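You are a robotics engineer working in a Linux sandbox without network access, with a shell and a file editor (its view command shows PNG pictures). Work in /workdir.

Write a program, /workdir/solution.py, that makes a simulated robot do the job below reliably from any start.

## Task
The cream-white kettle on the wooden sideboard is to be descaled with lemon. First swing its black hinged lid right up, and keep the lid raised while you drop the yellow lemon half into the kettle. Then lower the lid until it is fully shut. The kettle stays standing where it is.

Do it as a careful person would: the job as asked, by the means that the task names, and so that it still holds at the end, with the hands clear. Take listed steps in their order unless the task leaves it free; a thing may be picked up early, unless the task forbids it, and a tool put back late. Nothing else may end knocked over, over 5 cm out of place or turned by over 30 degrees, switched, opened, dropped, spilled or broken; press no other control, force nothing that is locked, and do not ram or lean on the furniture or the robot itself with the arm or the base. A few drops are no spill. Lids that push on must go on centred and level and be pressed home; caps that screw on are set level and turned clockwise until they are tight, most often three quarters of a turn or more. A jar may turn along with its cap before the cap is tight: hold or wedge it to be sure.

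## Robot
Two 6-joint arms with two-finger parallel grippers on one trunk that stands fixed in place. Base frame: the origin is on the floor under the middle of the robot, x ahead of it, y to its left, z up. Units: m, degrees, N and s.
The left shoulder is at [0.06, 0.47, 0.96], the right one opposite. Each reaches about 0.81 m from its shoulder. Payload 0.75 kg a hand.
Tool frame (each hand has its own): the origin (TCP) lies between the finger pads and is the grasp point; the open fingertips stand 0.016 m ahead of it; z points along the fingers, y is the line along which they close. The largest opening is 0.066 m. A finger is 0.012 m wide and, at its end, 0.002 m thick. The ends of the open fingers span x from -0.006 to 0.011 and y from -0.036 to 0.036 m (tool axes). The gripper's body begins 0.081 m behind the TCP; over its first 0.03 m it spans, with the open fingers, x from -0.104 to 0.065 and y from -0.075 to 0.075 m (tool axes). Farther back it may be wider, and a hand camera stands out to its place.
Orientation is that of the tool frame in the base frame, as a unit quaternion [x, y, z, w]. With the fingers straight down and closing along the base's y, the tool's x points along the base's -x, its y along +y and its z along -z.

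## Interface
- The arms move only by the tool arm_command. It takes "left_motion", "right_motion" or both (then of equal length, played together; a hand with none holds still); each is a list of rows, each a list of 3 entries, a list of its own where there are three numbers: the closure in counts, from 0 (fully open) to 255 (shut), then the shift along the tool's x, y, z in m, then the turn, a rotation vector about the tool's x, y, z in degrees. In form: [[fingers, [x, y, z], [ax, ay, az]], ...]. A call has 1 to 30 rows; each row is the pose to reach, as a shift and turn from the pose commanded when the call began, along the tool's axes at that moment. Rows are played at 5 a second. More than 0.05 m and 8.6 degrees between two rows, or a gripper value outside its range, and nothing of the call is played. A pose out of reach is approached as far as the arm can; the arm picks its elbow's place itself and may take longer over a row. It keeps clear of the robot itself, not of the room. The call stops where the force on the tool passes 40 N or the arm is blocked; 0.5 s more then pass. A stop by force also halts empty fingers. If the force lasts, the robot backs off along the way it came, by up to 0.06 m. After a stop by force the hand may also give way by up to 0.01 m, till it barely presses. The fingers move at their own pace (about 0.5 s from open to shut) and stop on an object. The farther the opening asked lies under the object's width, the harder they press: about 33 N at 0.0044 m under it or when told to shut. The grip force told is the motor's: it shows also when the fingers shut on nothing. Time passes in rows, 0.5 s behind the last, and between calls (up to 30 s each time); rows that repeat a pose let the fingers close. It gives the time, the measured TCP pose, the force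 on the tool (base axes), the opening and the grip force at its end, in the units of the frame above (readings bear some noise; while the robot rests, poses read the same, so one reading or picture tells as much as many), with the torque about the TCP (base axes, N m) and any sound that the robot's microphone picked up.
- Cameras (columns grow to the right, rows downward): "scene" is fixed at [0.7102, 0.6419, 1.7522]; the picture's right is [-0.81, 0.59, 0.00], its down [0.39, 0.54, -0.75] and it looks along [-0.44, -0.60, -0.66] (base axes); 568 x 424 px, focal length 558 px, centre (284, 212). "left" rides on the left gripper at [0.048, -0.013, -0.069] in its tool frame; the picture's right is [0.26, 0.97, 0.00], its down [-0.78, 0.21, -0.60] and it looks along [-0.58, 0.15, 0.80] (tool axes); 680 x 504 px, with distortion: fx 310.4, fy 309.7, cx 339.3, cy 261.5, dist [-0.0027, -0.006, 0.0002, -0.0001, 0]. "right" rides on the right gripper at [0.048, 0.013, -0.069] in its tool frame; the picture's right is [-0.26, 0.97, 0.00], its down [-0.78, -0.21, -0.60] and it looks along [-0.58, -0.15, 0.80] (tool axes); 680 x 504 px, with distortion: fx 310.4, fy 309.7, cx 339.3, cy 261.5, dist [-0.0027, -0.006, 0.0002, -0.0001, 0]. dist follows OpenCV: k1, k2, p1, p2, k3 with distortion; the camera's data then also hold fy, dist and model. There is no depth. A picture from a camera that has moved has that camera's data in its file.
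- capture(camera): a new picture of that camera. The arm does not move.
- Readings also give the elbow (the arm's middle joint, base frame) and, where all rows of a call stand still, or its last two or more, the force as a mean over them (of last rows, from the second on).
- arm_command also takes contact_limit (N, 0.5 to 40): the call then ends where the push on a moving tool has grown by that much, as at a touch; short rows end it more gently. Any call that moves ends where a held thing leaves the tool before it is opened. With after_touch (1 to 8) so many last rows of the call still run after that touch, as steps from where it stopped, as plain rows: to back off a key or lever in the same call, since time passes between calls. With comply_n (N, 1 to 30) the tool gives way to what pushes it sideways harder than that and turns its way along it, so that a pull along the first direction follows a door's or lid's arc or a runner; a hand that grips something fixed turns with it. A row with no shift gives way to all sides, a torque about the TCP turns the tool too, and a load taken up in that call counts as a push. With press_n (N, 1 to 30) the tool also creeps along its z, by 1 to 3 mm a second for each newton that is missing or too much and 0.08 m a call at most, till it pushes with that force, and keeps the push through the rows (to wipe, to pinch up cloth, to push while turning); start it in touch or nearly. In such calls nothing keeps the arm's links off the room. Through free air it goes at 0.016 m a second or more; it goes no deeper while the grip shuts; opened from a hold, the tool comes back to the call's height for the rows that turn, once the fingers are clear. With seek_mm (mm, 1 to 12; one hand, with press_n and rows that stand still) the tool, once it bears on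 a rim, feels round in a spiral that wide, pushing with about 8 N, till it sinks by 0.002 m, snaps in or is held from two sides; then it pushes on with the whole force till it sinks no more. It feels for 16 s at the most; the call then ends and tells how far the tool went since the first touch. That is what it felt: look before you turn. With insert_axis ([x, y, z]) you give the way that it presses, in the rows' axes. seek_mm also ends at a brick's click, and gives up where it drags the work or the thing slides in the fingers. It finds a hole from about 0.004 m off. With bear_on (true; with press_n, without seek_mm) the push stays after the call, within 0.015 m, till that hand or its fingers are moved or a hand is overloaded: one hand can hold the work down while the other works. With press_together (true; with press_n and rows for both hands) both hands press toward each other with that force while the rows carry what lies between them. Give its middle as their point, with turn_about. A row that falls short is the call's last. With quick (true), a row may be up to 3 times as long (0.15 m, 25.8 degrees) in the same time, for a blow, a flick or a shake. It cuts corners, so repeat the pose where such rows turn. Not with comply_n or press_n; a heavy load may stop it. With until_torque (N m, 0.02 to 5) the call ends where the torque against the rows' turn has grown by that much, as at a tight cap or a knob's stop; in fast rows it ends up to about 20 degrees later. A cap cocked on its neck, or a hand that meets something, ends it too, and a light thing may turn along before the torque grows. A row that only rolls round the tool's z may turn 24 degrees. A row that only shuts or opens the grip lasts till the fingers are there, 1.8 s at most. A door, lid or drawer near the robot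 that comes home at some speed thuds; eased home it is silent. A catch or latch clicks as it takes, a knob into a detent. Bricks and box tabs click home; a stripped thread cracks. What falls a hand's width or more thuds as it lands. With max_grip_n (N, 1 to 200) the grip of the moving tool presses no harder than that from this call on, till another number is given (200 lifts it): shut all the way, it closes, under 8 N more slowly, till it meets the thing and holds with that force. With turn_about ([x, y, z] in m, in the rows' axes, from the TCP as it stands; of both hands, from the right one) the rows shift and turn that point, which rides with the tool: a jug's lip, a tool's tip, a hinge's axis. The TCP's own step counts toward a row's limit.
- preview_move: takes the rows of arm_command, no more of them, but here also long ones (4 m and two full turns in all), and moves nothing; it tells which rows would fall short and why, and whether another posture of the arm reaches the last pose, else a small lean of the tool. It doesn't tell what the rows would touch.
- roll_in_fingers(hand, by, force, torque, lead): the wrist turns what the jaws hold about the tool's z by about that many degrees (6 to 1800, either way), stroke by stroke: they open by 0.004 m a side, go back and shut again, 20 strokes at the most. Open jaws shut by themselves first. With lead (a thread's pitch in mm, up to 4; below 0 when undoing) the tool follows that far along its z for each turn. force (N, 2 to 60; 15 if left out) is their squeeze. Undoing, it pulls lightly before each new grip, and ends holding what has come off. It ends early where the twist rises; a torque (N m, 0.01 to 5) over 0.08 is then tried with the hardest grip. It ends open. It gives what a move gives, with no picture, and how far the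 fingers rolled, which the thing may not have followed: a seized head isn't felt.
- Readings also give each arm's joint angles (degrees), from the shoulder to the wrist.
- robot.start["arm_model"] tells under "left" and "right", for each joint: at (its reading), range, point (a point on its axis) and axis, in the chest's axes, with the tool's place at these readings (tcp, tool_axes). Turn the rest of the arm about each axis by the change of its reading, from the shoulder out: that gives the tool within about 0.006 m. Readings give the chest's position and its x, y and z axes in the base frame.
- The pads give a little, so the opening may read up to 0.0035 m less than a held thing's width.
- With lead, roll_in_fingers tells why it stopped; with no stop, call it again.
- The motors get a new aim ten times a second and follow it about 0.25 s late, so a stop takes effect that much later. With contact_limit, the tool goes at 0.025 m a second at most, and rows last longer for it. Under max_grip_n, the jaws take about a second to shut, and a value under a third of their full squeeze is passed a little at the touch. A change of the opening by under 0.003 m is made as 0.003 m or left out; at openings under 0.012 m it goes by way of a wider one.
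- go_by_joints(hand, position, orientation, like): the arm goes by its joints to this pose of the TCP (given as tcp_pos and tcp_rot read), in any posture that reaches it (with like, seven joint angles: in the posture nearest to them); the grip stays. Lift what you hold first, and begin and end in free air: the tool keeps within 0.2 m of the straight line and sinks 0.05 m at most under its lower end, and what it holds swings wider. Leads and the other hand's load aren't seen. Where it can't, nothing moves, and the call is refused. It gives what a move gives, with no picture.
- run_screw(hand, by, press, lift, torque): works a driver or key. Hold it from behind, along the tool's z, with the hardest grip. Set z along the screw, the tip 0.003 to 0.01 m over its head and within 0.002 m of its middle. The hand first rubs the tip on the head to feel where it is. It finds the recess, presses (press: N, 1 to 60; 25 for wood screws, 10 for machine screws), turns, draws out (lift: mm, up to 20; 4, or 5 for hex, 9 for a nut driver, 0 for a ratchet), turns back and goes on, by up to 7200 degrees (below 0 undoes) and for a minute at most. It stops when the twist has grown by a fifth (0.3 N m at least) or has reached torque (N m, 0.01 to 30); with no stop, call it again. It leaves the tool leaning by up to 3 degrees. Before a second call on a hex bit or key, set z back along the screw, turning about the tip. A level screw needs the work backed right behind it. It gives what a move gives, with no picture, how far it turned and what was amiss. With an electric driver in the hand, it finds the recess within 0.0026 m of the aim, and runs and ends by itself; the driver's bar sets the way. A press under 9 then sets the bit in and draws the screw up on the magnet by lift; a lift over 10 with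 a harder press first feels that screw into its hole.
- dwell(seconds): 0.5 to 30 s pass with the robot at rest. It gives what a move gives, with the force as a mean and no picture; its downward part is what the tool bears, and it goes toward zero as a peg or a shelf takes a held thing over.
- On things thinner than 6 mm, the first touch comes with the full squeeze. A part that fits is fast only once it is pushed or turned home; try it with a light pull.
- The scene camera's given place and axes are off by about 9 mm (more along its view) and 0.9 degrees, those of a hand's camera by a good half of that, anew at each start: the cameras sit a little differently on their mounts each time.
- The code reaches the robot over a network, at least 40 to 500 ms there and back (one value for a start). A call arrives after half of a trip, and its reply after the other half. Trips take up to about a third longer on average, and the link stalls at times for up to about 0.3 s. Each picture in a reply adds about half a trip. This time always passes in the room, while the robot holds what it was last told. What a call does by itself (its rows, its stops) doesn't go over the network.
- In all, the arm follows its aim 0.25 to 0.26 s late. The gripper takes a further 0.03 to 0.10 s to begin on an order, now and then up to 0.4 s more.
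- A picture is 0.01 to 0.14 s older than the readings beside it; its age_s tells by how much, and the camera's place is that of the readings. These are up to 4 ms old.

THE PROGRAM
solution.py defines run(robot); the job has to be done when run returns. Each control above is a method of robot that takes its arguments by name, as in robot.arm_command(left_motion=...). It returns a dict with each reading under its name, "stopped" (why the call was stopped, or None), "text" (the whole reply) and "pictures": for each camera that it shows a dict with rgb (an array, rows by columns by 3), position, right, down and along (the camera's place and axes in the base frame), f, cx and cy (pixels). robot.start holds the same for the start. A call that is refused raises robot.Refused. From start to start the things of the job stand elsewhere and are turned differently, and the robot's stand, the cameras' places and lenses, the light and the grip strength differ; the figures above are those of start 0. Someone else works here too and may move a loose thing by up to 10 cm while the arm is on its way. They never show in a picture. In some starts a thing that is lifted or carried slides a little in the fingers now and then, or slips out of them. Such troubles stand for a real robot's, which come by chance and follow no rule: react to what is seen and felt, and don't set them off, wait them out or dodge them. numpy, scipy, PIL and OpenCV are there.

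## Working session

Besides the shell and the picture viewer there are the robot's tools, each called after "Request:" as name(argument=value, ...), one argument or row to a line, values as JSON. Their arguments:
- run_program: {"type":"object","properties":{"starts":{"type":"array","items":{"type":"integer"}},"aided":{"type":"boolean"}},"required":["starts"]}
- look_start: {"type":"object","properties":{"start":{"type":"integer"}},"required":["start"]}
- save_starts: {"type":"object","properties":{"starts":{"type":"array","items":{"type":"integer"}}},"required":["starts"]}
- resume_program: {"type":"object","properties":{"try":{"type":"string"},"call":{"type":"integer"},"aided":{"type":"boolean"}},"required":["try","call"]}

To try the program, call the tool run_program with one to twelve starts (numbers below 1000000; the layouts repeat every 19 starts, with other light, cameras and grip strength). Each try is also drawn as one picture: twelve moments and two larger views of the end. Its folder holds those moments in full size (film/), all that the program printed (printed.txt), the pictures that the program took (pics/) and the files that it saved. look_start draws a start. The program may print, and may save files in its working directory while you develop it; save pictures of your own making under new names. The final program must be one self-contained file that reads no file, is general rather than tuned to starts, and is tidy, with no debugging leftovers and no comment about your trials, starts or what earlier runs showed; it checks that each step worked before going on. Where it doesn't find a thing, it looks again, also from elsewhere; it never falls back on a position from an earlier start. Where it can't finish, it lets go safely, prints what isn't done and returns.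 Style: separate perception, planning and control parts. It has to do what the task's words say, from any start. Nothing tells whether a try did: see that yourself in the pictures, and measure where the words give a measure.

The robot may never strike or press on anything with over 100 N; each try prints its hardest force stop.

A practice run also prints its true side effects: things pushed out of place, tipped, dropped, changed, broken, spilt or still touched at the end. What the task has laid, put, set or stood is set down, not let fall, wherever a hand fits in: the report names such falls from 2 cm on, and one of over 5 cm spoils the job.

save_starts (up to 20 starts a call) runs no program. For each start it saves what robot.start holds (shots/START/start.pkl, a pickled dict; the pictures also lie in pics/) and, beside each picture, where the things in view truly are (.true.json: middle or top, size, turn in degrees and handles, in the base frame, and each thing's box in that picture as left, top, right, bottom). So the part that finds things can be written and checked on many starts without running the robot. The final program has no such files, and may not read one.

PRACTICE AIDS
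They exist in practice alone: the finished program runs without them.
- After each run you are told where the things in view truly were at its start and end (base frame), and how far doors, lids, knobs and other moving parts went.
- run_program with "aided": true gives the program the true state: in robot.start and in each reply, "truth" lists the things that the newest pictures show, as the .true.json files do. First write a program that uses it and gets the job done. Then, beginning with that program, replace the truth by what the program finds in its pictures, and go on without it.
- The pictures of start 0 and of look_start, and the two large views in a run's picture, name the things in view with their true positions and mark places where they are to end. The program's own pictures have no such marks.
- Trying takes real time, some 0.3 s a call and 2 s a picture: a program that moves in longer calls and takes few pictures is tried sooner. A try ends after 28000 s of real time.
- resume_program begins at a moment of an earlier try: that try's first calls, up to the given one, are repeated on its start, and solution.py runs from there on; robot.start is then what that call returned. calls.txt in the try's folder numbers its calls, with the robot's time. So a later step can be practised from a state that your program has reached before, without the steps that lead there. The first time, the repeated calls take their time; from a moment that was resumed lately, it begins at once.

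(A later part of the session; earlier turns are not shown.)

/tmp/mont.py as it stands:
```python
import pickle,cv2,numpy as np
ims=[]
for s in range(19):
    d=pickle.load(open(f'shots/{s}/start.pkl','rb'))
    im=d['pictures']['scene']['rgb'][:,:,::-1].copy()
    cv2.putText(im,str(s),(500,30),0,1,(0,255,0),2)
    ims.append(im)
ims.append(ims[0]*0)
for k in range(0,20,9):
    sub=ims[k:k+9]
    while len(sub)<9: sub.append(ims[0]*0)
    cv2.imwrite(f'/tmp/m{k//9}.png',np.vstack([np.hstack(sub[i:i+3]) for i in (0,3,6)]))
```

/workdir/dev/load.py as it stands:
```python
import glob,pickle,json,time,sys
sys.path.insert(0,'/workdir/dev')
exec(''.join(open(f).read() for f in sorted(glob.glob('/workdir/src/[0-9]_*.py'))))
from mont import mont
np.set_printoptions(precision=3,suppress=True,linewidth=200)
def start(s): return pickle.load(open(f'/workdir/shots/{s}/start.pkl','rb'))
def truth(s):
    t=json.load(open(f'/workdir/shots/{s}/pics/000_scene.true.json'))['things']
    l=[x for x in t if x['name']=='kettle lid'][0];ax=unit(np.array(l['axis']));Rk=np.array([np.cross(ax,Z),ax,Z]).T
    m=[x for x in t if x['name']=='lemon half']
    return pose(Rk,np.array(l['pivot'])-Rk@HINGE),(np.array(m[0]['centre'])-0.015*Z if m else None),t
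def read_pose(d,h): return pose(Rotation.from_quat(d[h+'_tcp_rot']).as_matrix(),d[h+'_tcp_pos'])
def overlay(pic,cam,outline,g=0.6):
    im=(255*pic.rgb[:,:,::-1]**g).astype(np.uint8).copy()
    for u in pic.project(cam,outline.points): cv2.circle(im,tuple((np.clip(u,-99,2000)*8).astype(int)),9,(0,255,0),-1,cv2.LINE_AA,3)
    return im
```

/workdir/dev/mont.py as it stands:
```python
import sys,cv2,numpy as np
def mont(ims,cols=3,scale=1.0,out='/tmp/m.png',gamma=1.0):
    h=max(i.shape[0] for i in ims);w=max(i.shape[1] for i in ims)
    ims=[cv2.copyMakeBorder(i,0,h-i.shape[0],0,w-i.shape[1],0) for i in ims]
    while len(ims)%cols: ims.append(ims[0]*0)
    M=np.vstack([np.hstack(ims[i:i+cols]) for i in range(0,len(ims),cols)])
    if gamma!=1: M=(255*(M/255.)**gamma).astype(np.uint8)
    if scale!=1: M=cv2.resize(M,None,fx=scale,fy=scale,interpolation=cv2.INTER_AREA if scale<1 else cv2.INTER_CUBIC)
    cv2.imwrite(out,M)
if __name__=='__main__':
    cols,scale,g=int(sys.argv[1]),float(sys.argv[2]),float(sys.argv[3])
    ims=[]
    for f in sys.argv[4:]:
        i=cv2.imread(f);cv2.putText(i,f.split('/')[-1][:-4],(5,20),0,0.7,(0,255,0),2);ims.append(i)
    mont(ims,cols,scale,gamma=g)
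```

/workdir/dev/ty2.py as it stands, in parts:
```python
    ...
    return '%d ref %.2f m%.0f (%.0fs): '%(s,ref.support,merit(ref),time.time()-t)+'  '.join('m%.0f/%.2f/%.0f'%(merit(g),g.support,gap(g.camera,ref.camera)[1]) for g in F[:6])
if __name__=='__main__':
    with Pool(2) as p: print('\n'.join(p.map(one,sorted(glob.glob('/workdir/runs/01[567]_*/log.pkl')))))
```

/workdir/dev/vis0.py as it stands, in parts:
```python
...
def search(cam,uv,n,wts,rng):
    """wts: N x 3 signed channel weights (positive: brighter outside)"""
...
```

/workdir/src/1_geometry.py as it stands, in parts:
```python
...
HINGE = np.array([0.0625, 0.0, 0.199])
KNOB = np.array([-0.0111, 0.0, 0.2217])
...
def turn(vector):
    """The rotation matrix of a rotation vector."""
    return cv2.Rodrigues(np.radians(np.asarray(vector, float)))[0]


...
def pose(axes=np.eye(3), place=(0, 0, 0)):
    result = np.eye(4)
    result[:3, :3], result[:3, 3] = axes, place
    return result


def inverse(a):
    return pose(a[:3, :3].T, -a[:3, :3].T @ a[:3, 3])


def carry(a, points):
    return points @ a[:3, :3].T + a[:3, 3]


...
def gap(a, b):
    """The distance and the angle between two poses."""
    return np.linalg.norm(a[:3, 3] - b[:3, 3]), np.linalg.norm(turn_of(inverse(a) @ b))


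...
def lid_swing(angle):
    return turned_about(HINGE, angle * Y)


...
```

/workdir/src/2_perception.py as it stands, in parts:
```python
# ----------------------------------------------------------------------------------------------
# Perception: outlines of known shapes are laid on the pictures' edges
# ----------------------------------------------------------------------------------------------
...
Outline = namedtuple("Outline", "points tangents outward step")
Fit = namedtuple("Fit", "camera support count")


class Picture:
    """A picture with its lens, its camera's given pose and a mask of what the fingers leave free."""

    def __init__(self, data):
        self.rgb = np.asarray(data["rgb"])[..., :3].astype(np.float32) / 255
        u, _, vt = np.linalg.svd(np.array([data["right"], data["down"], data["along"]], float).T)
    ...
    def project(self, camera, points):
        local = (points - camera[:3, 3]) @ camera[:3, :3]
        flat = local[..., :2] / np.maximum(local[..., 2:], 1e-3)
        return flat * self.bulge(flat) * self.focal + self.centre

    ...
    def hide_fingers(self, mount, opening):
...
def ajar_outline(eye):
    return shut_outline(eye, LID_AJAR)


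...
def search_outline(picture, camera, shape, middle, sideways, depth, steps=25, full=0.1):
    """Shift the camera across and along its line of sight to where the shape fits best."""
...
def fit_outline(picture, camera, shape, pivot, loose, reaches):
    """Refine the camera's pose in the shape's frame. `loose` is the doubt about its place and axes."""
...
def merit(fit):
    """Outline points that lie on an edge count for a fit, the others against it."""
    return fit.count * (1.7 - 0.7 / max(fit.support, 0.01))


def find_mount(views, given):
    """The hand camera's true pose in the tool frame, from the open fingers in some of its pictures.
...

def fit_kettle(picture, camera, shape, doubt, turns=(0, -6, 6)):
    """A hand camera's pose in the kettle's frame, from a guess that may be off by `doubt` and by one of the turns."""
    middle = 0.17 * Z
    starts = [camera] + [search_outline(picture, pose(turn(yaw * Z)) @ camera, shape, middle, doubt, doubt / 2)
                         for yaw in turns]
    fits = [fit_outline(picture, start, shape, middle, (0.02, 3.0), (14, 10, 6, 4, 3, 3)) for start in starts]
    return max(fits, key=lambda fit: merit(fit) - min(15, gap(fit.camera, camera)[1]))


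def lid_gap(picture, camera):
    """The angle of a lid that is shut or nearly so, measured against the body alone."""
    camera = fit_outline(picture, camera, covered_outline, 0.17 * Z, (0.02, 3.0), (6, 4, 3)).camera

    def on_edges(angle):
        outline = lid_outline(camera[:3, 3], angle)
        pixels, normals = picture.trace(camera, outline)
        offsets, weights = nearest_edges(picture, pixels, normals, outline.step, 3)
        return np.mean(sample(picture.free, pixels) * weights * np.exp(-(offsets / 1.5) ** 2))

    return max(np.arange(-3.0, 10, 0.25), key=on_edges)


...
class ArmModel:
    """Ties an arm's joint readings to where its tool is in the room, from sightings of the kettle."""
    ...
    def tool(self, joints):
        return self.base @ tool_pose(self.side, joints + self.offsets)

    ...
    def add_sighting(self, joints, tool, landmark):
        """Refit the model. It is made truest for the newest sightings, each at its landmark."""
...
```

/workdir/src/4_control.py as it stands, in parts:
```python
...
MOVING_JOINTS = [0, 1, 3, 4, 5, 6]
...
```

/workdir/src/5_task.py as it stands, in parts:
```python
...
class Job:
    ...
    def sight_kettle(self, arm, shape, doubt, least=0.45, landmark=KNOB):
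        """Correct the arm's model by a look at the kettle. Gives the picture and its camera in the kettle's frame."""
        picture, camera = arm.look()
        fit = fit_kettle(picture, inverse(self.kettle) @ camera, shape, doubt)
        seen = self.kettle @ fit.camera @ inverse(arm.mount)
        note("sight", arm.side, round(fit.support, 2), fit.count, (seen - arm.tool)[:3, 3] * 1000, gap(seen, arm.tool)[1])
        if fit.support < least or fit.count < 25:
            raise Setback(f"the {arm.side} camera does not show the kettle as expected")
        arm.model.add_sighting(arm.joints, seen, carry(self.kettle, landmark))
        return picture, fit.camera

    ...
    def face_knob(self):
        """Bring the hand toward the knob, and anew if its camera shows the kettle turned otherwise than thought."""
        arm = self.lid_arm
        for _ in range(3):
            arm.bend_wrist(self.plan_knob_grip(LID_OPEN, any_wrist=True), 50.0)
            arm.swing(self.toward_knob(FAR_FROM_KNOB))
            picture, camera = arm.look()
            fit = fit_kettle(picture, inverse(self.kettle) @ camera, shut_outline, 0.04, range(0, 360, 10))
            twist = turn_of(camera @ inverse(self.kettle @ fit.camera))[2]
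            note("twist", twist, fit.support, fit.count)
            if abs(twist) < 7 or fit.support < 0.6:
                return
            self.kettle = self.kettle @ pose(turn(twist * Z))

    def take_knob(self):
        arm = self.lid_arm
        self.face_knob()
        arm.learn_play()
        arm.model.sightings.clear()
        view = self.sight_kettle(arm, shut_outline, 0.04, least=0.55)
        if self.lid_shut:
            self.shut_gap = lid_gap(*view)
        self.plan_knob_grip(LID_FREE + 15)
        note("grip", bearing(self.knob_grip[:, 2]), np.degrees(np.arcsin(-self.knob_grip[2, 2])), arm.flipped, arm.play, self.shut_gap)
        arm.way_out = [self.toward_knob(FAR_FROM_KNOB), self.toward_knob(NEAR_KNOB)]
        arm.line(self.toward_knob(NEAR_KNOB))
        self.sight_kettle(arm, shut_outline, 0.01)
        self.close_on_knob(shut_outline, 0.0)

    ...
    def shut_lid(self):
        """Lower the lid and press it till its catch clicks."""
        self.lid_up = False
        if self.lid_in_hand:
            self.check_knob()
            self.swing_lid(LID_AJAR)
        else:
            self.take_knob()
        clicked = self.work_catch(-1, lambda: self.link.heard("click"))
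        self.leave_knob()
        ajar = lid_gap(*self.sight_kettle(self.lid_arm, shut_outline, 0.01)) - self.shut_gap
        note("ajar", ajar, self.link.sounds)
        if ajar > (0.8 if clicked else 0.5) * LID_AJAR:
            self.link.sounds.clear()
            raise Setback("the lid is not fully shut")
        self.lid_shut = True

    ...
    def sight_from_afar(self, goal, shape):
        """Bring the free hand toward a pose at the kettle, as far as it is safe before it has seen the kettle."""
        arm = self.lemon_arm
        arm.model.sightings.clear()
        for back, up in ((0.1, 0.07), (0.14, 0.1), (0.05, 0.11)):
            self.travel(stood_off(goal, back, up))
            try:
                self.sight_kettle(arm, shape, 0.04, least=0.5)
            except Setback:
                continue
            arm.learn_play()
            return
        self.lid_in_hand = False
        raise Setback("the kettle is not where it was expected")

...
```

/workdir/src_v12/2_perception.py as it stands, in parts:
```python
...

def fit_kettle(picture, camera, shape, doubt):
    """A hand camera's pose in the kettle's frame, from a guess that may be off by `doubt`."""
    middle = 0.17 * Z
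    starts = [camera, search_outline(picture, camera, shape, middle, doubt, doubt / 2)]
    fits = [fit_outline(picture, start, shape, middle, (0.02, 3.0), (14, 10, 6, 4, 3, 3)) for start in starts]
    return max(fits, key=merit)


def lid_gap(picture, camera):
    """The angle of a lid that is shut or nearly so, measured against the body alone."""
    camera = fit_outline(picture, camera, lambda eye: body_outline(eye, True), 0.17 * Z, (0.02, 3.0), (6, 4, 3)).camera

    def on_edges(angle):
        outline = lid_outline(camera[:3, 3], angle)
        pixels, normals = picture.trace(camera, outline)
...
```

```bash
cd /workdir/dev && cat > tr.py <<'E'
from load import *
from multiprocessing import Pool
cv2.setNumThreads(1)
def prep(f):
    log=pickle.load(open(f,'rb'));s=int(f.split('start')[1].split('/')[0]);K,_,_=truth(s%19)
    caps=[(i,k['camera']) for i,(n,k,r) in enumerate(log) if n=='capture']
    names=''.join(c[0] for _,c in caps)
    j=names.find('lrrrr')
    if j<0: return None
    j0=names.rfind('rrr',0,j)
    st=log[0][2]
    def joints(i):
        while 'right_joint angles' not in log[i][2]: i-=1
        return np.array(log[i][2]['right_joint angles'],float)[MOVING_JOINTS]
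    views=[st['pictures']['right']]+[log[i][2]['pictures']['right'] for i,c in caps if c=='right'][:4]
    mount=find_mount(views,inverse(read_pose(st,'right'))@Picture(st['pictures']['right']).pose)
    m=ArmModel('right')
    def get(i):
        pic=Picture(log[i][2]['pictures']['right']);pic.hide_fingers(mount,0.066);return pic
    for k,doubt in zip(range(j0,j0+3),(0.04,0.01,0.01)):
        i=caps[k][0];q=joints(i);fit=fit_kettle(get(i),inverse(K)@m.tool(q)@mount,shut_outline,doubt)
        m.add_sighting(q,K@fit.camera@inverse(mount),carry(K,KNOB))
    m.sightings.clear()
    return dict(name=f.split('/')[-2],K=K,mount=mount,model=(m.base,m.offsets),items=[(log[caps[k][0]][2]['pictures']['right'],joints(caps[k][0])) for k in range(j+1,j+5)])
if __name__=='__main__':
    with Pool(2) as p: R=[r for r in p.map(prep,sorted(glob.glob('/workdir/runs/01[6789]_*/log.pkl')+glob.glob('/workdir/runs/02*_*/log.pkl'))) if r]
    pickle.dump(R,open('/tmp/reh.pkl','wb'));print(len(R))
E
time python3 tr.py
cat > tr2.py <<'E'
from load import *
from multiprocessing import Pool
cv2.setNumThreads(1)
R=pickle.load(open('/tmp/reh.pkl','rb'))
def one(r):
    K,mount=r['K'],r['mount'];m=ArmModel('right');m.base,m.offsets=r['model'];out=r['name']
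    for (d,q),ang in zip(r['items'][:3],(0,40,79)):
        pic=Picture(d);pic.hide_fingers(mount,0.066);cam=inverse(K)@m.tool(q)@mount;mid=0.17*Z
        starts=[cam]+[search_outline(pic,pose(turn(y*Z))@cam,ajar_outline,mid,0.015,0.0075) for y in (0,-6,6)]
        F=[fit_outline(pic,s,ajar_outline,mid,(0.02,3.0),(14,10,6,4,3,3)) for s in starts]
        def dev(f): 
            a,b=gap(f.camera@inverse(mount),cam@inverse(mount));return 1000*a,b
        if ang: out+='\n   %d: '%ang+'  '.join('m%3.0f/%.2f %4.1fmm %3.1f°'%(merit(f),f.support,*dev(f)) for f in F)
        f=max(F,key=lambda f:merit(f)-dev(f)[0]-dev(f)[1])
        m.add_sighting(q,K@f.camera@inverse(mount),carry(K,carry(lid_swing(ang),KNOB)))
    return out
if __name__=='__main__':
    with Pool(2) as p: print('\n'.join(p.map(one,R)))
E
time python3 tr2.py
```

```text
multiprocessing.pool.RemoteTraceback: 
"""
Traceback (most recent call last):
  File "/workdir/dev/tr.py", line 21, in prep
    i=caps[k][0];q=joints(i);fit=fit_kettle(get(i),inverse(K)@m.tool(q)@mount,shut_outline,doubt)
                                            ~~~^^^
  File "/workdir/dev/tr.py", line 19, in get
    pic=Picture(log[i][2]['pictures']['right']);pic.hide_fingers(mount,0.066);return pic
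                ~~~~~~~~~~~~~~~~~~~~~^^^^^^^^^
KeyError: 'right'
"""

The above exception was the direct cause of the following exception:

Traceback (most recent call last):
  File "/workdir/dev/tr.py", line 26, in <module>
    with Pool(2) as p: R=[r for r in p.map(prep,sorted(glob.glob('/workdir/runs/01[6789]_*/log.pkl')+glob.glob('/workdir/runs/02*_*/log.pkl'))) if r]
                                     ~~~~~^^^^^^^^^^^^^^^^^^^^^^^^^^^^^^^^^^^^^^^^^^^^^^^^^^^^^^^^^^^^^^^^^^^^^^^^^^^^^^^^^^^^^^^^^^^^^^^^^^^^^
KeyError: 'right'

real	0m40.189s
user	1m7.720s
sys	0m4.259s
Traceback (most recent call last):
  File "/workdir/dev/tr2.py", line 4, in <module>
    R=pickle.load(open('/tmp/reh.pkl','rb'))
                  ~~~~^^^^^^^^^^^^^^^^^^^^^
FileNotFoundError: [Errno 2] No such file or directory: '/tmp/reh.pkl'

real	0m0.618s
user	0m0.722s
sys	0m0.082s
```

```bash
cd /workdir/dev && python3 - <<'E'
s=open('tr.py').read()
s=s.replace("""    j=names.find('lrrrr')
    if j<0: return None
    j0=names.rfind('rrr',0,j)
""","""    import re
    mm=re.search('rrrl+rrrr',names)
    if not mm: return None
    j0,j=mm.start(),mm.end()-5
""")
open('tr.py','w').write(s)
E
time python3 tr.py && time python3 tr2.py
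```

```text
32
016_start19
   40: m 19/0.60  2.7mm 0.9°  m-22/0.25 17.5mm 1.8°  m -8/0.33 33.9mm 7.1°  m-16/0.28 21.5mm 6.6°
   79: m 24/0.70  4.9mm 2.3°  m  3/0.45 13.4mm 3.4°  m  5/0.48  6.8mm 6.3°  m -6/0.36 35.5mm 5.6°
016_start22
   40: m 37/0.75  5.3mm 3.1°  m 33/0.72  5.4mm 3.0°  m 37/0.75  5.5mm 3.4°  m 27/0.65  1.9mm 6.3°
   79: m 25/0.71  6.1mm 3.2°  m  7/0.50 20.7mm 2.2°  m  5/0.48  8.7mm 7.3°  m -2/0.39 40.0mm 7.3°
016_start26
   40: m 19/0.60  4.0mm 0.5°  m-11/0.32 14.5mm 1.8°  m-11/0.32 14.6mm 4.8°  m-11/0.33 15.6mm 5.7°
   79: m 25/0.71  8.1mm 3.3°  m  5/0.47 45.3mm 3.7°  m  2/0.44 46.7mm 5.4°  m  1/0.43 20.0mm 7.9°
016_start36
   40: m 28/0.69  1.4mm 0.7°  m 28/0.69  1.6mm 0.8°  m 16/0.56 13.0mm 6.2°  m 24/0.66  5.2mm 5.3°
   79: m 24/0.71  5.7mm 2.9°  m  6/0.49 12.3mm 1.1°  m 16/0.63  9.2mm 4.5°  m-29/0.12 24.4mm 6.9°
017_start11
   40: m 28/0.68  3.1mm 2.4°  m 26/0.66  3.1mm 2.4°  m 26/0.66  3.2mm 2.5°  m 16/0.56  3.4mm 4.3°
   79: m 34/0.74  4.8mm 1.2°  m  9/0.50  7.7mm 5.5°  m 12/0.51 24.5mm 6.8°  m  4/0.44 13.7mm 7.5°
017_start19
   40: m 20/0.61  4.1mm 1.2°  m-11/0.31 24.6mm 6.0°  m-15/0.29 18.4mm 6.4°  m-23/0.25 20.3mm 5.4°
   79: m 18/0.62  5.7mm 2.7°  m 10/0.52 65.1mm 3.3°  m  1/0.43  4.5mm 6.3°  m 28/0.74  6.2mm 3.4°
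017_start2
   40: m 35/0.70  1.1mm 0.4°  m 35/0.70  1.1mm 0.4°  m 34/0.70  1.7mm 1.2°  m 28/0.64  0.8mm 1.2°
   79: m 22/0.62  1.3mm 1.5°  m-10/0.33 17.1mm 1.8°  m  1/0.42 21.0mm 4.0°  m-10/0.33  8.8mm 6.0°
017_start4
   40: m 30/0.63  6.4mm 2.4°  m 38/0.70  7.1mm 2.0°  m 40/0.71  7.2mm 2.0°  m 38/0.70  7.0mm 2.0°
   79: m  9/0.47  3.8mm 1.1°  m  3/0.43  3.8mm 1.9°  m-12/0.32 11.4mm 6.8°  m-10/0.35 11.2mm 8.4°
017_start5
   40: m 23/0.63  1.9mm 2.1°  m 27/0.67  6.8mm 3.0°  m 24/0.65  5.9mm 3.8°  m 20/0.61  3.4mm 2.0°
   79: m 22/0.67  7.9mm 2.6°  m -7/0.34 13.0mm 4.2°  m -8/0.33 29.2mm 6.2°  m -7/0.34 13.2mm 5.8°
017_start6
   40: m 29/0.68  1.9mm 1.2°  m 29/0.68  1.9mm 1.2°  m 26/0.65  2.7mm 3.2°  m 23/0.62  3.1mm 2.2°
   79: m 21/0.65 10.8mm 4.1°  m 21/0.65 10.8mm 4.2°  m  1/0.42  5.0mm 2.3°  m 28/0.73 13.3mm 5.8°
017_start8
   40: m 18/0.59  2.8mm 1.2°  m-25/0.24 33.5mm 5.4°  m-15/0.29 16.7mm 5.5°  m-18/0.29 26.0mm 5.8°
   79: m 18/0.59  6.8mm 2.9°  m -4/0.38 12.8mm 2.6°  m -3/0.39 28.2mm 6.9°  m  1/0.42 18.9mm 6.1°
017_start9
   40: m 23/0.64  2.4mm 0.4°  m-12/0.31 15.3mm 3.0°  m-21/0.27 27.6mm 5.1°  m 22/0.63  2.6mm 0.5°
   79: m 14/0.57  6.8mm 3.1°  m  4/0.45 23.2mm 1.4°  m  0/0.42 26.1mm 6.6°  m  4/0.45 32.1mm 7.4°
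018_start11
   40: m 33/0.71  3.4mm 1.1°  m 33/0.71  3.4mm 1.1°  m 34/0.72  3.4mm 1.1°  m 19/0.59  3.6mm 1.3°
   79: m 20/0.60  3.4mm 1.2°  m 23/0.63  4.3mm 2.6°  m 11/0.53  6.5mm 3.3°  m 22/0.63 15.7mm 7.3°
018_start19
   40: m 16/0.56  3.8mm 2.6°  m-12/0.33 27.7mm 1.5°  m -5/0.38 25.2mm 5.5°  m 17/0.57  3.8mm 3.7°
   79: m 23/0.69  6.7mm 2.1°  m -2/0.38 12.2mm 2.1°  m -0/0.41 14.8mm 8.5°  m  7/0.50 17.6mm 4.8°
018_start2
   40: m 31/0.67  2.0mm 1.9°  m 33/0.69  2.0mm 1.8°  m 34/0.70  2.2mm 2.0°  m 27/0.63  1.5mm 0.5°
   79: m 22/0.62  2.0mm 2.0°  m-10/0.34 20.0mm 2.3°  m  0/0.41 19.6mm 4.8°  m -8/0.34 13.8mm 4.8°
018_start5
   40: m 38/0.78  3.5mm 3.1°  m -1/0.40  2.5mm 3.1°  m 21/0.60  8.5mm 4.0°  m 34/0.74  4.8mm 4.5°
   79: m 25/0.69  2.2mm 2.7°  m -3/0.38 23.5mm 4.6°  m 10/0.52 23.0mm 5.0°  m 28/0.73  5.2mm 5.3°
019_start5
   40: m 27/0.66  3.6mm 1.6°  m 27/0.66  3.6mm 1.6°  m 18/0.56  8.1mm 3.7°  m 20/0.60  2.3mm 3.5°
   79: m 22/0.65  1.8mm 1.4°  m-13/0.27 20.7mm 0.9°  m -3/0.38 13.7mm 5.5°  m  8/0.50 16.4mm 6.1°
019_start6
   40: m 20/0.60  2.3mm 3.2°  m 21/0.61  2.3mm 3.2°  m 21/0.61  2.9mm 4.2°  m 26/0.67  4.1mm 2.4°
   79: m 22/0.66  5.9mm 2.6°  m 26/0.70  6.7mm 3.4°  m 10/0.52 10.5mm 5.0°  m  5/0.47  6.2mm 5.3°
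023_start200
   40: m 18/0.59  0.3mm 0.4°  m -8/0.35 16.5mm 4.6°  m-14/0.30 16.6mm 5.8°  m-23/0.26 30.7mm 5.5°
   79: m 23/0.68  6.2mm 2.0°  m 14/0.54 17.4mm 3.4°  m 19/0.63 12.0mm 6.5°  m 15/0.56  9.6mm 10.0°
023_start204
   40: m  6/0.46  3.6mm 1.2°  m-25/0.18 16.8mm 1.7°  m 13/0.52  6.5mm 3.5°  m  6/0.46  3.3mm 1.6°
   79: m 12/0.52  4.3mm 3.1°  m  4/0.45 21.1mm 2.8°  m  7/0.48 18.0mm 5.8°  m 28/0.68 10.8mm 6.9°
023_start205
   40: m 11/0.51  2.2mm 1.4°  m -9/0.32 23.5mm 4.2°  m -8/0.34 12.4mm 6.0°  m-28/0.22 22.0mm 6.9°
   79: m 14/0.55  3.5mm 1.3°  m-11/0.32 20.1mm 2.3°  m -1/0.40 28.6mm 7.6°  m -8/0.35 12.4mm 7.6°
023_start206
   40: m 40/0.74  4.0mm 1.1°  m-16/0.32 16.8mm 2.0°  m-23/0.28 30.1mm 5.0°  m-24/0.26 19.9mm 9.9°
   79: m 20/0.58  4.7mm 2.2°  m-17/0.30 20.5mm 2.5°  m-14/0.31 18.7mm 7.9°  m -9/0.34  9.0mm 3.0°
023_start208
   40: m 36/0.76  2.5mm 2.1°  m 33/0.71  3.6mm 1.4°  m 32/0.72  3.0mm 5.7°  m 25/0.64  3.4mm 1.3°
   79: m 30/0.73  4.4mm 1.9°  m 30/0.73  4.2mm 1.9°  m -5/0.37  6.8mm 4.9°  m 31/0.75  6.6mm 3.0°
023_start216
   40: m 15/0.56  0.8mm 0.2°  m-14/0.32 33.4mm 6.4°  m -5/0.37 13.2mm 8.6°  m-19/0.29 33.3mm 5.7°
   79: m 20/0.65  5.8mm 2.2°  m 20/0.65  5.7mm 2.2°  m 23/0.67 12.6mm 7.9°  m  7/0.48  9.7mm 7.0°
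023_start221
   40: m 25/0.66  2.5mm 1.1°  m 29/0.70  3.5mm 1.7°  m 16/0.55  8.5mm 2.0°  m 23/0.63  3.8mm 2.4°
   79: m 20/0.65  5.8mm 3.3°  m  5/0.47 26.6mm 2.4°  m  6/0.48  8.2mm 7.3°  m-16/0.25 16.3mm 6.3°
023_start222
   40: m 37/0.78  2.2mm 2.1°  m -0/0.41 13.1mm 2.4°  m 39/0.80  2.5mm 2.6°  m 31/0.72  1.6mm 3.7°
   79: m 21/0.67  6.7mm 2.8°  m-23/0.21 28.0mm 2.7°  m-16/0.27 30.0mm 4.1°  m -6/0.35 19.9mm 5.9°
024_start219
   40: m  9/0.51  4.3mm 0.6°  m -3/0.38 18.6mm 2.3°  m -1/0.40 33.6mm 5.7°  m  1/0.42 18.7mm 7.1°
   79: m 23/0.69  5.9mm 2.7°  m 19/0.64 24.2mm 1.8°  m  4/0.46 29.1mm 6.1°  m  4/0.45  9.6mm 8.5°
024_start228
   40: m  1/0.43 13.0mm 1.9°  m-13/0.27 20.8mm 1.6°  m-18/0.27 33.7mm 6.9°  m  2/0.43 21.7mm 5.7°
   79: m  7/0.50 11.0mm 4.3°  m 22/0.65 30.3mm 3.6°  m 18/0.62 19.4mm 5.3°  m  5/0.47 22.0mm 4.7°
024_start229
   40: m-20/0.30 15.1mm 4.9°  m 34/0.61  9.2mm 2.7°  m 38/0.62  9.1mm 2.7°  m 41/0.64  9.1mm 2.7°
   79: m 12/0.48  6.8mm 1.0°  m 12/0.48  6.8mm 1.0°  m-25/0.27 22.7mm 6.2°  m 15/0.50  7.0mm 1.2°
024_start237
   40: m  6/0.47  4.2mm 1.1°  m -5/0.36 22.2mm 1.6°  m-20/0.28 28.5mm 6.0°  m-15/0.31 26.7mm 6.2°
   79: m 10/0.53  5.9mm 3.4°  m 15/0.56 23.5mm 2.5°  m -1/0.41 29.9mm 6.6°  m 16/0.56 11.4mm 7.0°
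024_start249
   40: m 38/0.77  4.0mm 2.6°  m 38/0.77  4.0mm 2.5°  m 31/0.71  4.9mm 3.1°  m 29/0.70  3.2mm 2.0°
   79: m 34/0.77  7.3mm 2.4°  m -7/0.35 14.7mm 3.6°  m-17/0.27 17.6mm 4.7°  m -6/0.36 11.0mm 6.1°
024_start254
   40: m 24/0.66  4.4mm 0.3°  m-17/0.29 22.9mm 5.0°  m -6/0.37 22.4mm 5.7°  m 26/0.67  4.6mm 0.9°
   79: m 17/0.61  8.3mm 2.9°  m-12/0.31 16.0mm 1.9°  m 18/0.62 14.3mm 7.8°  m -8/0.34  8.5mm 5.8°
real	0m49.712s
user	1m27.141s
sys	0m4.387s

real	0m34.044s
user	1m3.984s
sys	0m2.698s
```

```bash
cd /workdir/dev && cat > tr3.py <<'E'
from load import *
R=pickle.load(open('/tmp/reh.pkl','rb'))
fs=[]
for r in R:
    if r['name'] not in sys.argv[1:]: continue
    K,mount=r['K'],r['mount'];m=ArmModel('right');m.base,m.offsets=r['model']
    for (d,q),ang in zip(r['items'][:3],(0,40,79)):
        pic=Picture(d);pic.hide_fingers(mount,0.066);cam=inverse(K)@m.tool(q)@mount;mid=0.17*Z
        f=fit_outline(pic,cam,ajar_outline,mid,(0.02,3.0),(14,10,6,4,3,3))
        im=overlay(pic,f.camera,ajar_outline(f.camera[:3,3]))
        for u in pic.project(cam,ajar_outline(cam[:3,3]).points): cv2.circle(im,tuple((np.clip(u,-99,2000)*8).astype(int)),9,(0,0,255),-1,cv2.LINE_AA,3)
        fs.append(f'/tmp/r{len(fs)}.png');cv2.imwrite(fs[-1],im)
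        if ang==0:m.add_sighting(q,K@f.camera@inverse(mount),carry(K,carry(lid_swing(ang),KNOB)))
import os;os.system('python3 mont.py 3 0.9 1 '+' '.join(fs))
E
python3 tr3.py 024_start228 024_start219
```

```text
(no output)
```

View /tmp/m.png

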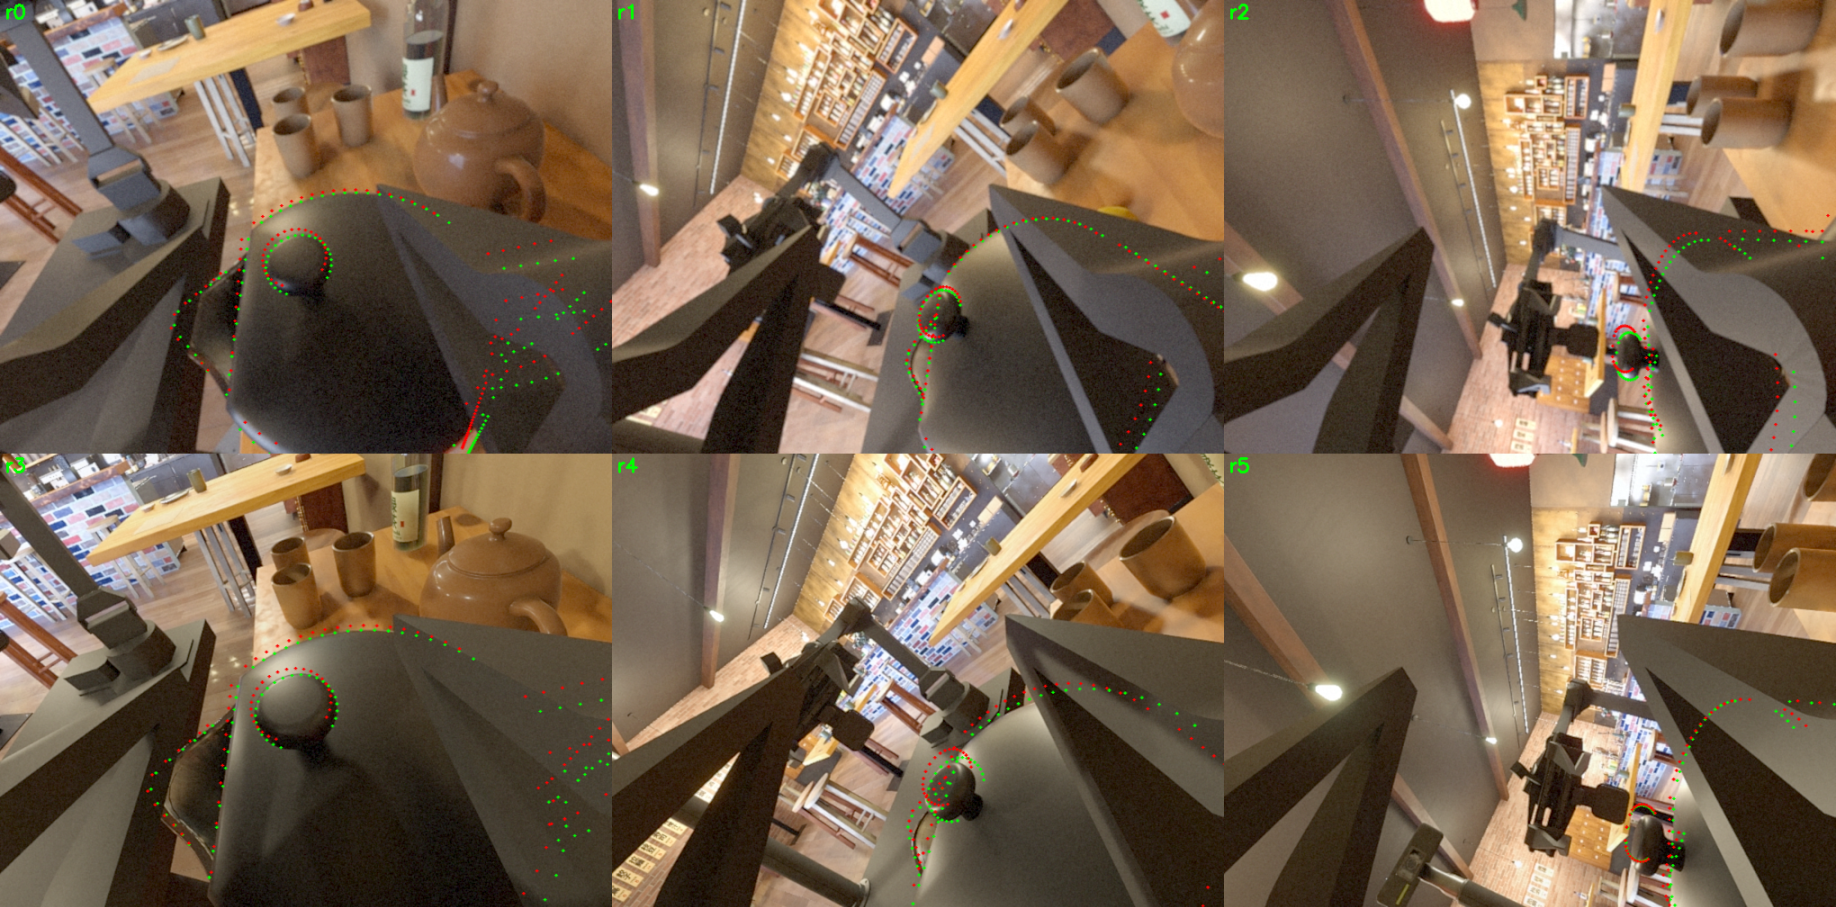

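```bash
cd /workdir/dev && cat > tr4.py <<'E'
from load import *
import re
from multiprocessing import Pool
cv2.setNumThreads(1)
R=pickle.load(open('/tmp/reh.pkl','rb'))
def one(r):
    log=pickle.load(open(f'/workdir/runs/{r["name"]}/log.pkl','rb'))
    caps=[(i,k['camera']) for i,(n,k,_) in enumerate(log) if n=='capture']
    i=caps[re.search('rrrl+rrrr',''.join(c[0] for _,c in caps)).end()-1][0]
    Q=[np.array(x['right_joint angles'],float)[MOVING_JOINTS] for n,k,x in log[i:] if n=='arm_command' and 'right_motion' in k and k['right_motion'][0][0]==255][:5]
    K,mount=r['K'],r['mount'];out=[];txt=r['name'].ljust(13)
    for loose,use in (((0.02,3.0),1),((0.005,3.0),1),((0.003,2.0),1),((0.005,3.0),0)):
        m=ArmModel('right');m.base,m.offsets=r['model']
        for (d,q),ang in zip(r['items'],(0,40,79,0)):
            if ang and not use: continue
            pic=Picture(d);pic.hide_fingers(mount,0.066);cam=inverse(K)@m.tool(q)@mount;mid=0.17*Z
            starts=[cam,search_outline(pic,cam,ajar_outline,mid,0.01,0.005)]
            F=[fit_outline(pic,s,ajar_outline,mid,loose,(14,10,6,4,3,3)) for s in starts]
            f=max(F,key=lambda f:merit(f)-1000*gap(f.camera,cam)[0]-gap(f.camera,cam)[1])
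            if f.support>=0.45 and f.count>=25: m.add_sighting(q,K@f.camera@inverse(mount),carry(K,carry(lid_swing(ang),KNOB)))
        p=carry(inverse(m.tool(Q[0]))@K@lid_swing(2.9),KNOB)
        e=[]
        for q in Q[1:]:
            k=carry(inverse(K)@m.tool(q),p)-HINGE
            e.append([np.hypot(k[0],k[2])-np.linalg.norm(KNOB-HINGE),k[1]])
        e=1000*np.array(e);out.append(e);txt+=' | '+' '.join('%4.1f,%4.1f'%tuple(x) for x in e[[1,3]])
    return txt,out
if __name__=='__main__':
    with Pool(2) as p: A=p.map(one,R)
    print('\n'.join(a[0] for a in A));E=np.array([a[1] for a in A]);print(np.sqrt((E**2).mean(0)).reshape(4,-1))
E
time python3 tr4.py
```

```text
016_start19   | -0.5,-0.3 -1.6, 0.7 | -0.4, 0.1 -1.5, 1.4 | -0.4, 0.1 -1.5, 1.5 | -1.2,-0.3 -1.6, 0.4
016_start22   |  0.1,-0.5  1.4, 0.5 |  0.1,-0.3  1.4, 1.0 |  0.0,-0.6  1.1, 0.3 | -1.3, 1.5 -0.1, 4.3
016_start26   |  0.2,-0.3 -0.6,-0.8 |  0.2,-0.3 -0.6,-0.8 |  0.2,-0.3 -0.4,-0.8 | -0.5, 0.8  0.5, 1.4
016_start36   |  0.8, 0.3  1.9, 0.7 |  0.8, 0.4  2.0, 0.8 |  0.7, 0.4  1.9, 0.6 | -1.9, 0.5 -1.4, 1.9
017_start11   | -0.1,-0.8 -0.8,-0.8 | -0.1,-0.8 -0.7,-0.7 | -0.1,-0.8 -0.7,-0.7 |  0.1,-1.4 -0.2,-1.0
017_start19   | -0.2, 0.6 -1.7, 2.0 | -0.2, 1.3 -1.5, 3.6 | -0.3, 0.7 -1.8, 2.3 | -1.1, 0.7 -1.4, 1.9
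017_start2    | -0.4, 1.2 -1.3, 0.4 | -0.3, 1.2 -1.2, 0.4 | -0.3, 1.2 -1.2, 0.4 | -0.4, 0.8 -2.0,-0.2
017_start4    |  0.0, 0.4 -0.6,-0.1 |  0.0, 0.4 -0.6,-0.1 |  0.0, 0.4 -0.6,-0.1 | -2.9,-1.7 -2.0,-2.0
017_start5    |  0.8, 0.4  1.0,-0.0 |  0.5,-0.0  0.8,-1.3 |  0.5, 0.6  1.1, 0.1 | -3.0,-1.1 -4.2,-2.1
017_start6    |  0.4, 1.6  0.6, 3.4 |  0.5, 1.7  0.6, 3.5 |  0.0, 0.7 -0.4, 1.5 | -2.1,-0.8 -3.3,-0.5
017_start8    |  0.6,-0.5 -0.0,-1.6 |  0.5,-0.3  0.1,-0.9 |  0.6, 0.2  0.9, 0.2 |  0.4, 1.3  1.1, 2.7
017_start9    |  0.2,-0.6 -0.7, 0.8 | -0.1,-0.6 -1.7, 0.7 | -0.1,-0.7 -1.9, 0.5 | -0.6,-1.1 -2.0,-0.4
018_start11   | -1.0,-0.1 -2.5,-0.8 | -0.7, 0.0 -1.7,-0.5 | -0.2, 0.4 -0.7, 0.2 |  0.1, 0.4 -0.0, 0.8
018_start19   | -0.0,-0.3  0.2,-0.9 |  0.0,-0.3  0.3,-0.8 |  0.0,-0.3  0.3,-0.8 | -1.3, 0.1 -1.2,-0.2
018_start2    |  0.7, 0.2 -0.8,-0.2 |  0.6, 0.1 -1.0,-0.3 |  0.8, 0.3 -0.6, 0.1 |  1.0, 0.5 -0.6, 1.5
018_start5    |  1.1,-0.2  1.8, 0.2 |  1.2,-0.2  1.8, 0.3 |  1.1,-0.6  1.6,-0.7 | -0.7,-2.1 -1.3,-3.3
019_start5    | -0.0, 0.1  0.2, 0.5 | -0.0, 0.1  0.1, 0.5 |  0.1, 1.2  0.7, 3.0 |  0.2, 1.1  1.2, 2.7
019_start6    |  0.8,-0.1  2.7, 1.8 |  0.7,-0.0  2.5, 1.9 |  0.2,-1.5  1.3,-1.1 | -1.2,-2.1 -0.1,-1.8
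023_start200  | -1.4, 0.4 -0.5, 0.1 | -1.4, 0.4 -0.5, 0.1 | -1.5, 0.4 -0.5, 0.0 | -2.1, 1.2 -0.6, 1.6
023_start204  |  0.7,-0.7  0.3,-3.7 |  0.7,-2.8  1.4,-7.9 | -0.1,-1.1 -1.4,-4.5 | -0.2, 1.0 -0.2, 0.6
023_start205  |  0.9, 0.3  1.3, 1.0 |  0.3,-0.9  0.2,-1.7 |  0.2,-0.7 -0.3,-1.1 |  0.1, 1.1 -0.0, 2.9
023_start206  | -1.3,-1.1 -1.0,-2.7 | -1.3,-1.1 -1.0,-2.7 | -1.2,-1.0 -1.0,-2.5 | -2.9,-1.6 -2.6,-3.3
023_start208  |  0.3, 1.6  2.0, 2.2 |  0.4, 1.3  2.2, 1.6 |  0.5, 1.0  2.3, 1.0 | -0.1,-0.5  0.9,-1.9
023_start216  | -0.9,-0.9 -0.3,-1.2 | -0.7,-0.7  0.1,-0.6 | -0.7,-0.7  0.4,-0.7 | -1.7,-0.1 -0.9, 0.4
023_start221  |  0.2, 0.4  2.2, 1.1 | -0.0, 0.4  1.9, 1.1 | -0.3, 0.4  1.5, 1.4 | -1.9,-0.7 -0.8,-0.6
023_start222  | -0.8,-1.1  0.5,-1.1 | -1.0,-1.3  0.2,-1.5 | -0.8, 0.1  1.0, 1.7 | -1.7, 0.1  1.1, 1.9
024_start219  |  1.0,-1.6  2.2,-3.8 |  0.9,-1.6  2.1,-3.8 |  0.0,-3.0  1.5,-6.9 | -0.4,-2.7  1.0,-6.5
024_start228  |  0.3, 1.2 -3.0, 8.4 |  0.7, 0.4  1.2, 7.2 | -0.3,-0.5 -2.2, 5.0 |  0.7, 0.4  1.2, 7.2
024_start229  |  0.7,-0.1  0.4, 0.9 |  0.9, 0.2  1.2, 1.5 |  0.8, 0.1  1.2, 1.4 |  4.1, 2.5  8.5, 7.4
024_start237  | -0.4,-0.4  0.4, 1.9 | -0.4,-1.6  0.0,-0.5 | -0.5,-1.1  0.4, 0.5 | -1.5,-1.1 -0.9, 0.4
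024_start249  | -1.3, 1.3  0.3, 1.2 | -1.2, 1.2  0.5, 1.0 | -2.4, 1.6 -1.7, 1.7 | -2.3, 1.5 -0.8, 1.6
024_start254  |  0.1, 0.1  0.6, 2.4 |  0.1, 0.0  0.4, 2.2 | -0.0, 0.0  0.1, 2.3 | -0.8, 0.7  0.2, 3.5
[[0.591 0.629 0.703 0.787 1.023 1.521 1.374 2.187]
 [0.581 0.668 0.665 0.947 0.948 1.613 1.254 2.447]
 [0.567 0.647 0.684 0.915 0.902 1.543 1.224 2.097]
 [0.883 0.688 1.609 1.238 1.913 2.041 2.102 2.864]]
real	1m10.452s
user	2m13.217s
sys	0m4.981s
```

```bash
cd /workdir && rm -rf src_v13 && cp -r src src_v13 && python3 - <<'E'
import re
p='src/2_perception.py';s=open(p).read()
a=s.index('def fit_kettle(');b=s.index('def lid_gap(')
s=s[:a]+'''def fit_kettle(picture, camera, shape, doubt):
    """A hand camera's pose in the kettle's frame. Of fits that are about as good, the nearest to the guess wins."""
    def worth(fit):
        distance, angle = gap(fit.camera, camera)
        return merit(fit) - min(25, angle + 10 * distance / doubt.reach)

    middle = 0.17 * Z
    starts = [search_outline(picture, pose(turn(yaw * Z)) @ camera, shape, middle, doubt.reach, doubt.reach / 2)
              for yaw in doubt.turns]
    return max((fit_outline(picture, start, shape, middle, doubt.loose, (14, 10, 6, 4, 3, 3))
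                for start in [camera] + starts), key=worth)


'''+s[b:]
s=s.replace('''Fit = namedtuple("Fit", "camera support count")
''','''Fit = namedtuple("Fit", "camera support count")

# How far a guess may be off: the search's reach and its turns, then how loosely a fit is tied to its start.
Doubt = namedtuple("Doubt", "reach turns loose")
ANY_TURN = Doubt(0.04, range(0, 360, 10), (0.02, 3.0))
ROUGH = Doubt(0.04, (0, -6, 6), (0.02, 3.0))
CLOSE = Doubt(0.01, (0,), (0.004, 2.2))
''')
open(p,'w').write(s)
p='src/5_task.py';s=open(p).read()
s=s.replace("shut_outline, 0.04, range(0, 360, 10))","shut_outline, ANY_TURN)")
s=s.replace("shut_outline, 0.04, least=0.55","shut_outline, ROUGH, least=0.55")
s=s.replace("shape, 0.04, least=0.5","shape, ROUGH, least=0.5")
s=s.replace("self.sight_kettle(self.lid_arm, shut_outline, 0.01)","self.sight_kettle(self.lid_arm, shut_outline, ROUGH)")
s=re.sub(r"(sight_kettle\(arm, \w+), 0\.015?\b",r"\1, CLOSE",s)
s=s.replace("if fit.support < least or fit.count < 25:","if fit.support < least or fit.count < 25 or gap(seen, arm.tool)[0] > 1.5 * doubt.reach:")
open(p,'w').write(s)
E
grep -n "sight_kettle(\|fit_kettle(" src/*.py; grep -h "^sight" runs/01[5-9]*/notes.txt runs/02*/notes.txt | python3 -c "
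import sys,re,numpy as np
for l in sys.stdin:
    v=np.array(eval(re.search(r'\[.*\]',l).group()))
    if np.linalg.norm(v)>11 and int(l.split()[3])<75: print(l.strip())
"
```

```text
src/2_perception.py:339:def fit_kettle(picture, camera, shape, doubt):
src/5_task.py:81:    def sight_kettle(self, arm, shape, doubt, least=0.45, landmark=KNOB):
src/5_task.py:84:        fit = fit_kettle(picture, inverse(self.kettle) @ camera, shape, doubt)
src/5_task.py:133:            fit = fit_kettle(picture, inverse(self.kettle) @ camera, shut_outline, ANY_TURN)
src/5_task.py:145:        view = self.sight_kettle(arm, shut_outline, ROUGH, least=0.55)
src/5_task.py:152:        self.sight_kettle(arm, shut_outline, CLOSE)
src/5_task.py:158:        self.sight_kettle(arm, shape, CLOSE)
src/5_task.py:215:        self.sight_kettle(arm, covered_outline, CLOSE)
src/5_task.py:239:        self.sight_kettle(arm, ajar_outline, CLOSE)
src/5_task.py:245:                self.sight_kettle(arm, ajar_outline, CLOSE, landmark=carry(lid_swing(angles[-1]), KNOB))
src/5_task.py:303:        ajar = lid_gap(*self.sight_kettle(self.lid_arm, shut_outline, ROUGH)) - self.shut_gap
src/5_task.py:341:                self.sight_kettle(arm, shape, ROUGH, least=0.5)
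sight right 0.75 64 [-18.7, 27.8, 3.3] 3.2
sight left 0.82 59 [23.6, -9.3, 2.4] 3.6
sight left 0.79 67 [-9.3, 9.0, -5.0] 1.6
sight left 0.85 63 [-10.2, 12.1, 0.3] 2.1
sight left 0.62 40 [1.2, 14.6, 10.9] 2.8
sight left 0.76 61 [-1.5, -12.9, -11.3] 2.5
sight left 0.77 62 [21.6, 10.7, -6.8] 2.2
sight left 0.75 64 [-9.5, 10.0, -3.8] 1.7
sight left 0.79 73 [4.2, 10.0, 3.7] 2.6
sight left 0.9 66 [-24.4, 4.2, 1.7] 2.9
sight left 0.83 54 [1.0, 13.6, -4.1] 3.9
sight left 0.87 61 [-31.1, -16.7, 6.1] 3.6
sight left 0.82 50 [-14.0, -48.1, 11.1] 4.4
sight left 0.81 67 [45.0, 6.9, -3.2] 4.4
sight right 0.61 30 [19.9, -9.8, 6.9] 1.6
sight left 0.87 60 [-1.5, -12.0, 1.0] 4.6
sight right 0.56 31 [12.0, -15.9, -17.2] 3.5
sight right 0.76 45 [-7.2, 5.4, 9.8] 2.2
sight left 0.78 53 [10.3, -15.5, -9.8] 4.4
sight left 0.67 38 [5.2, 10.5, 7.8] 5.8
sight left 0.82 62 [20.2, 0.1, -7.9] 2.0
sight right 0.65 33 [-5.6, -12.2, 6.6] 8.2
```

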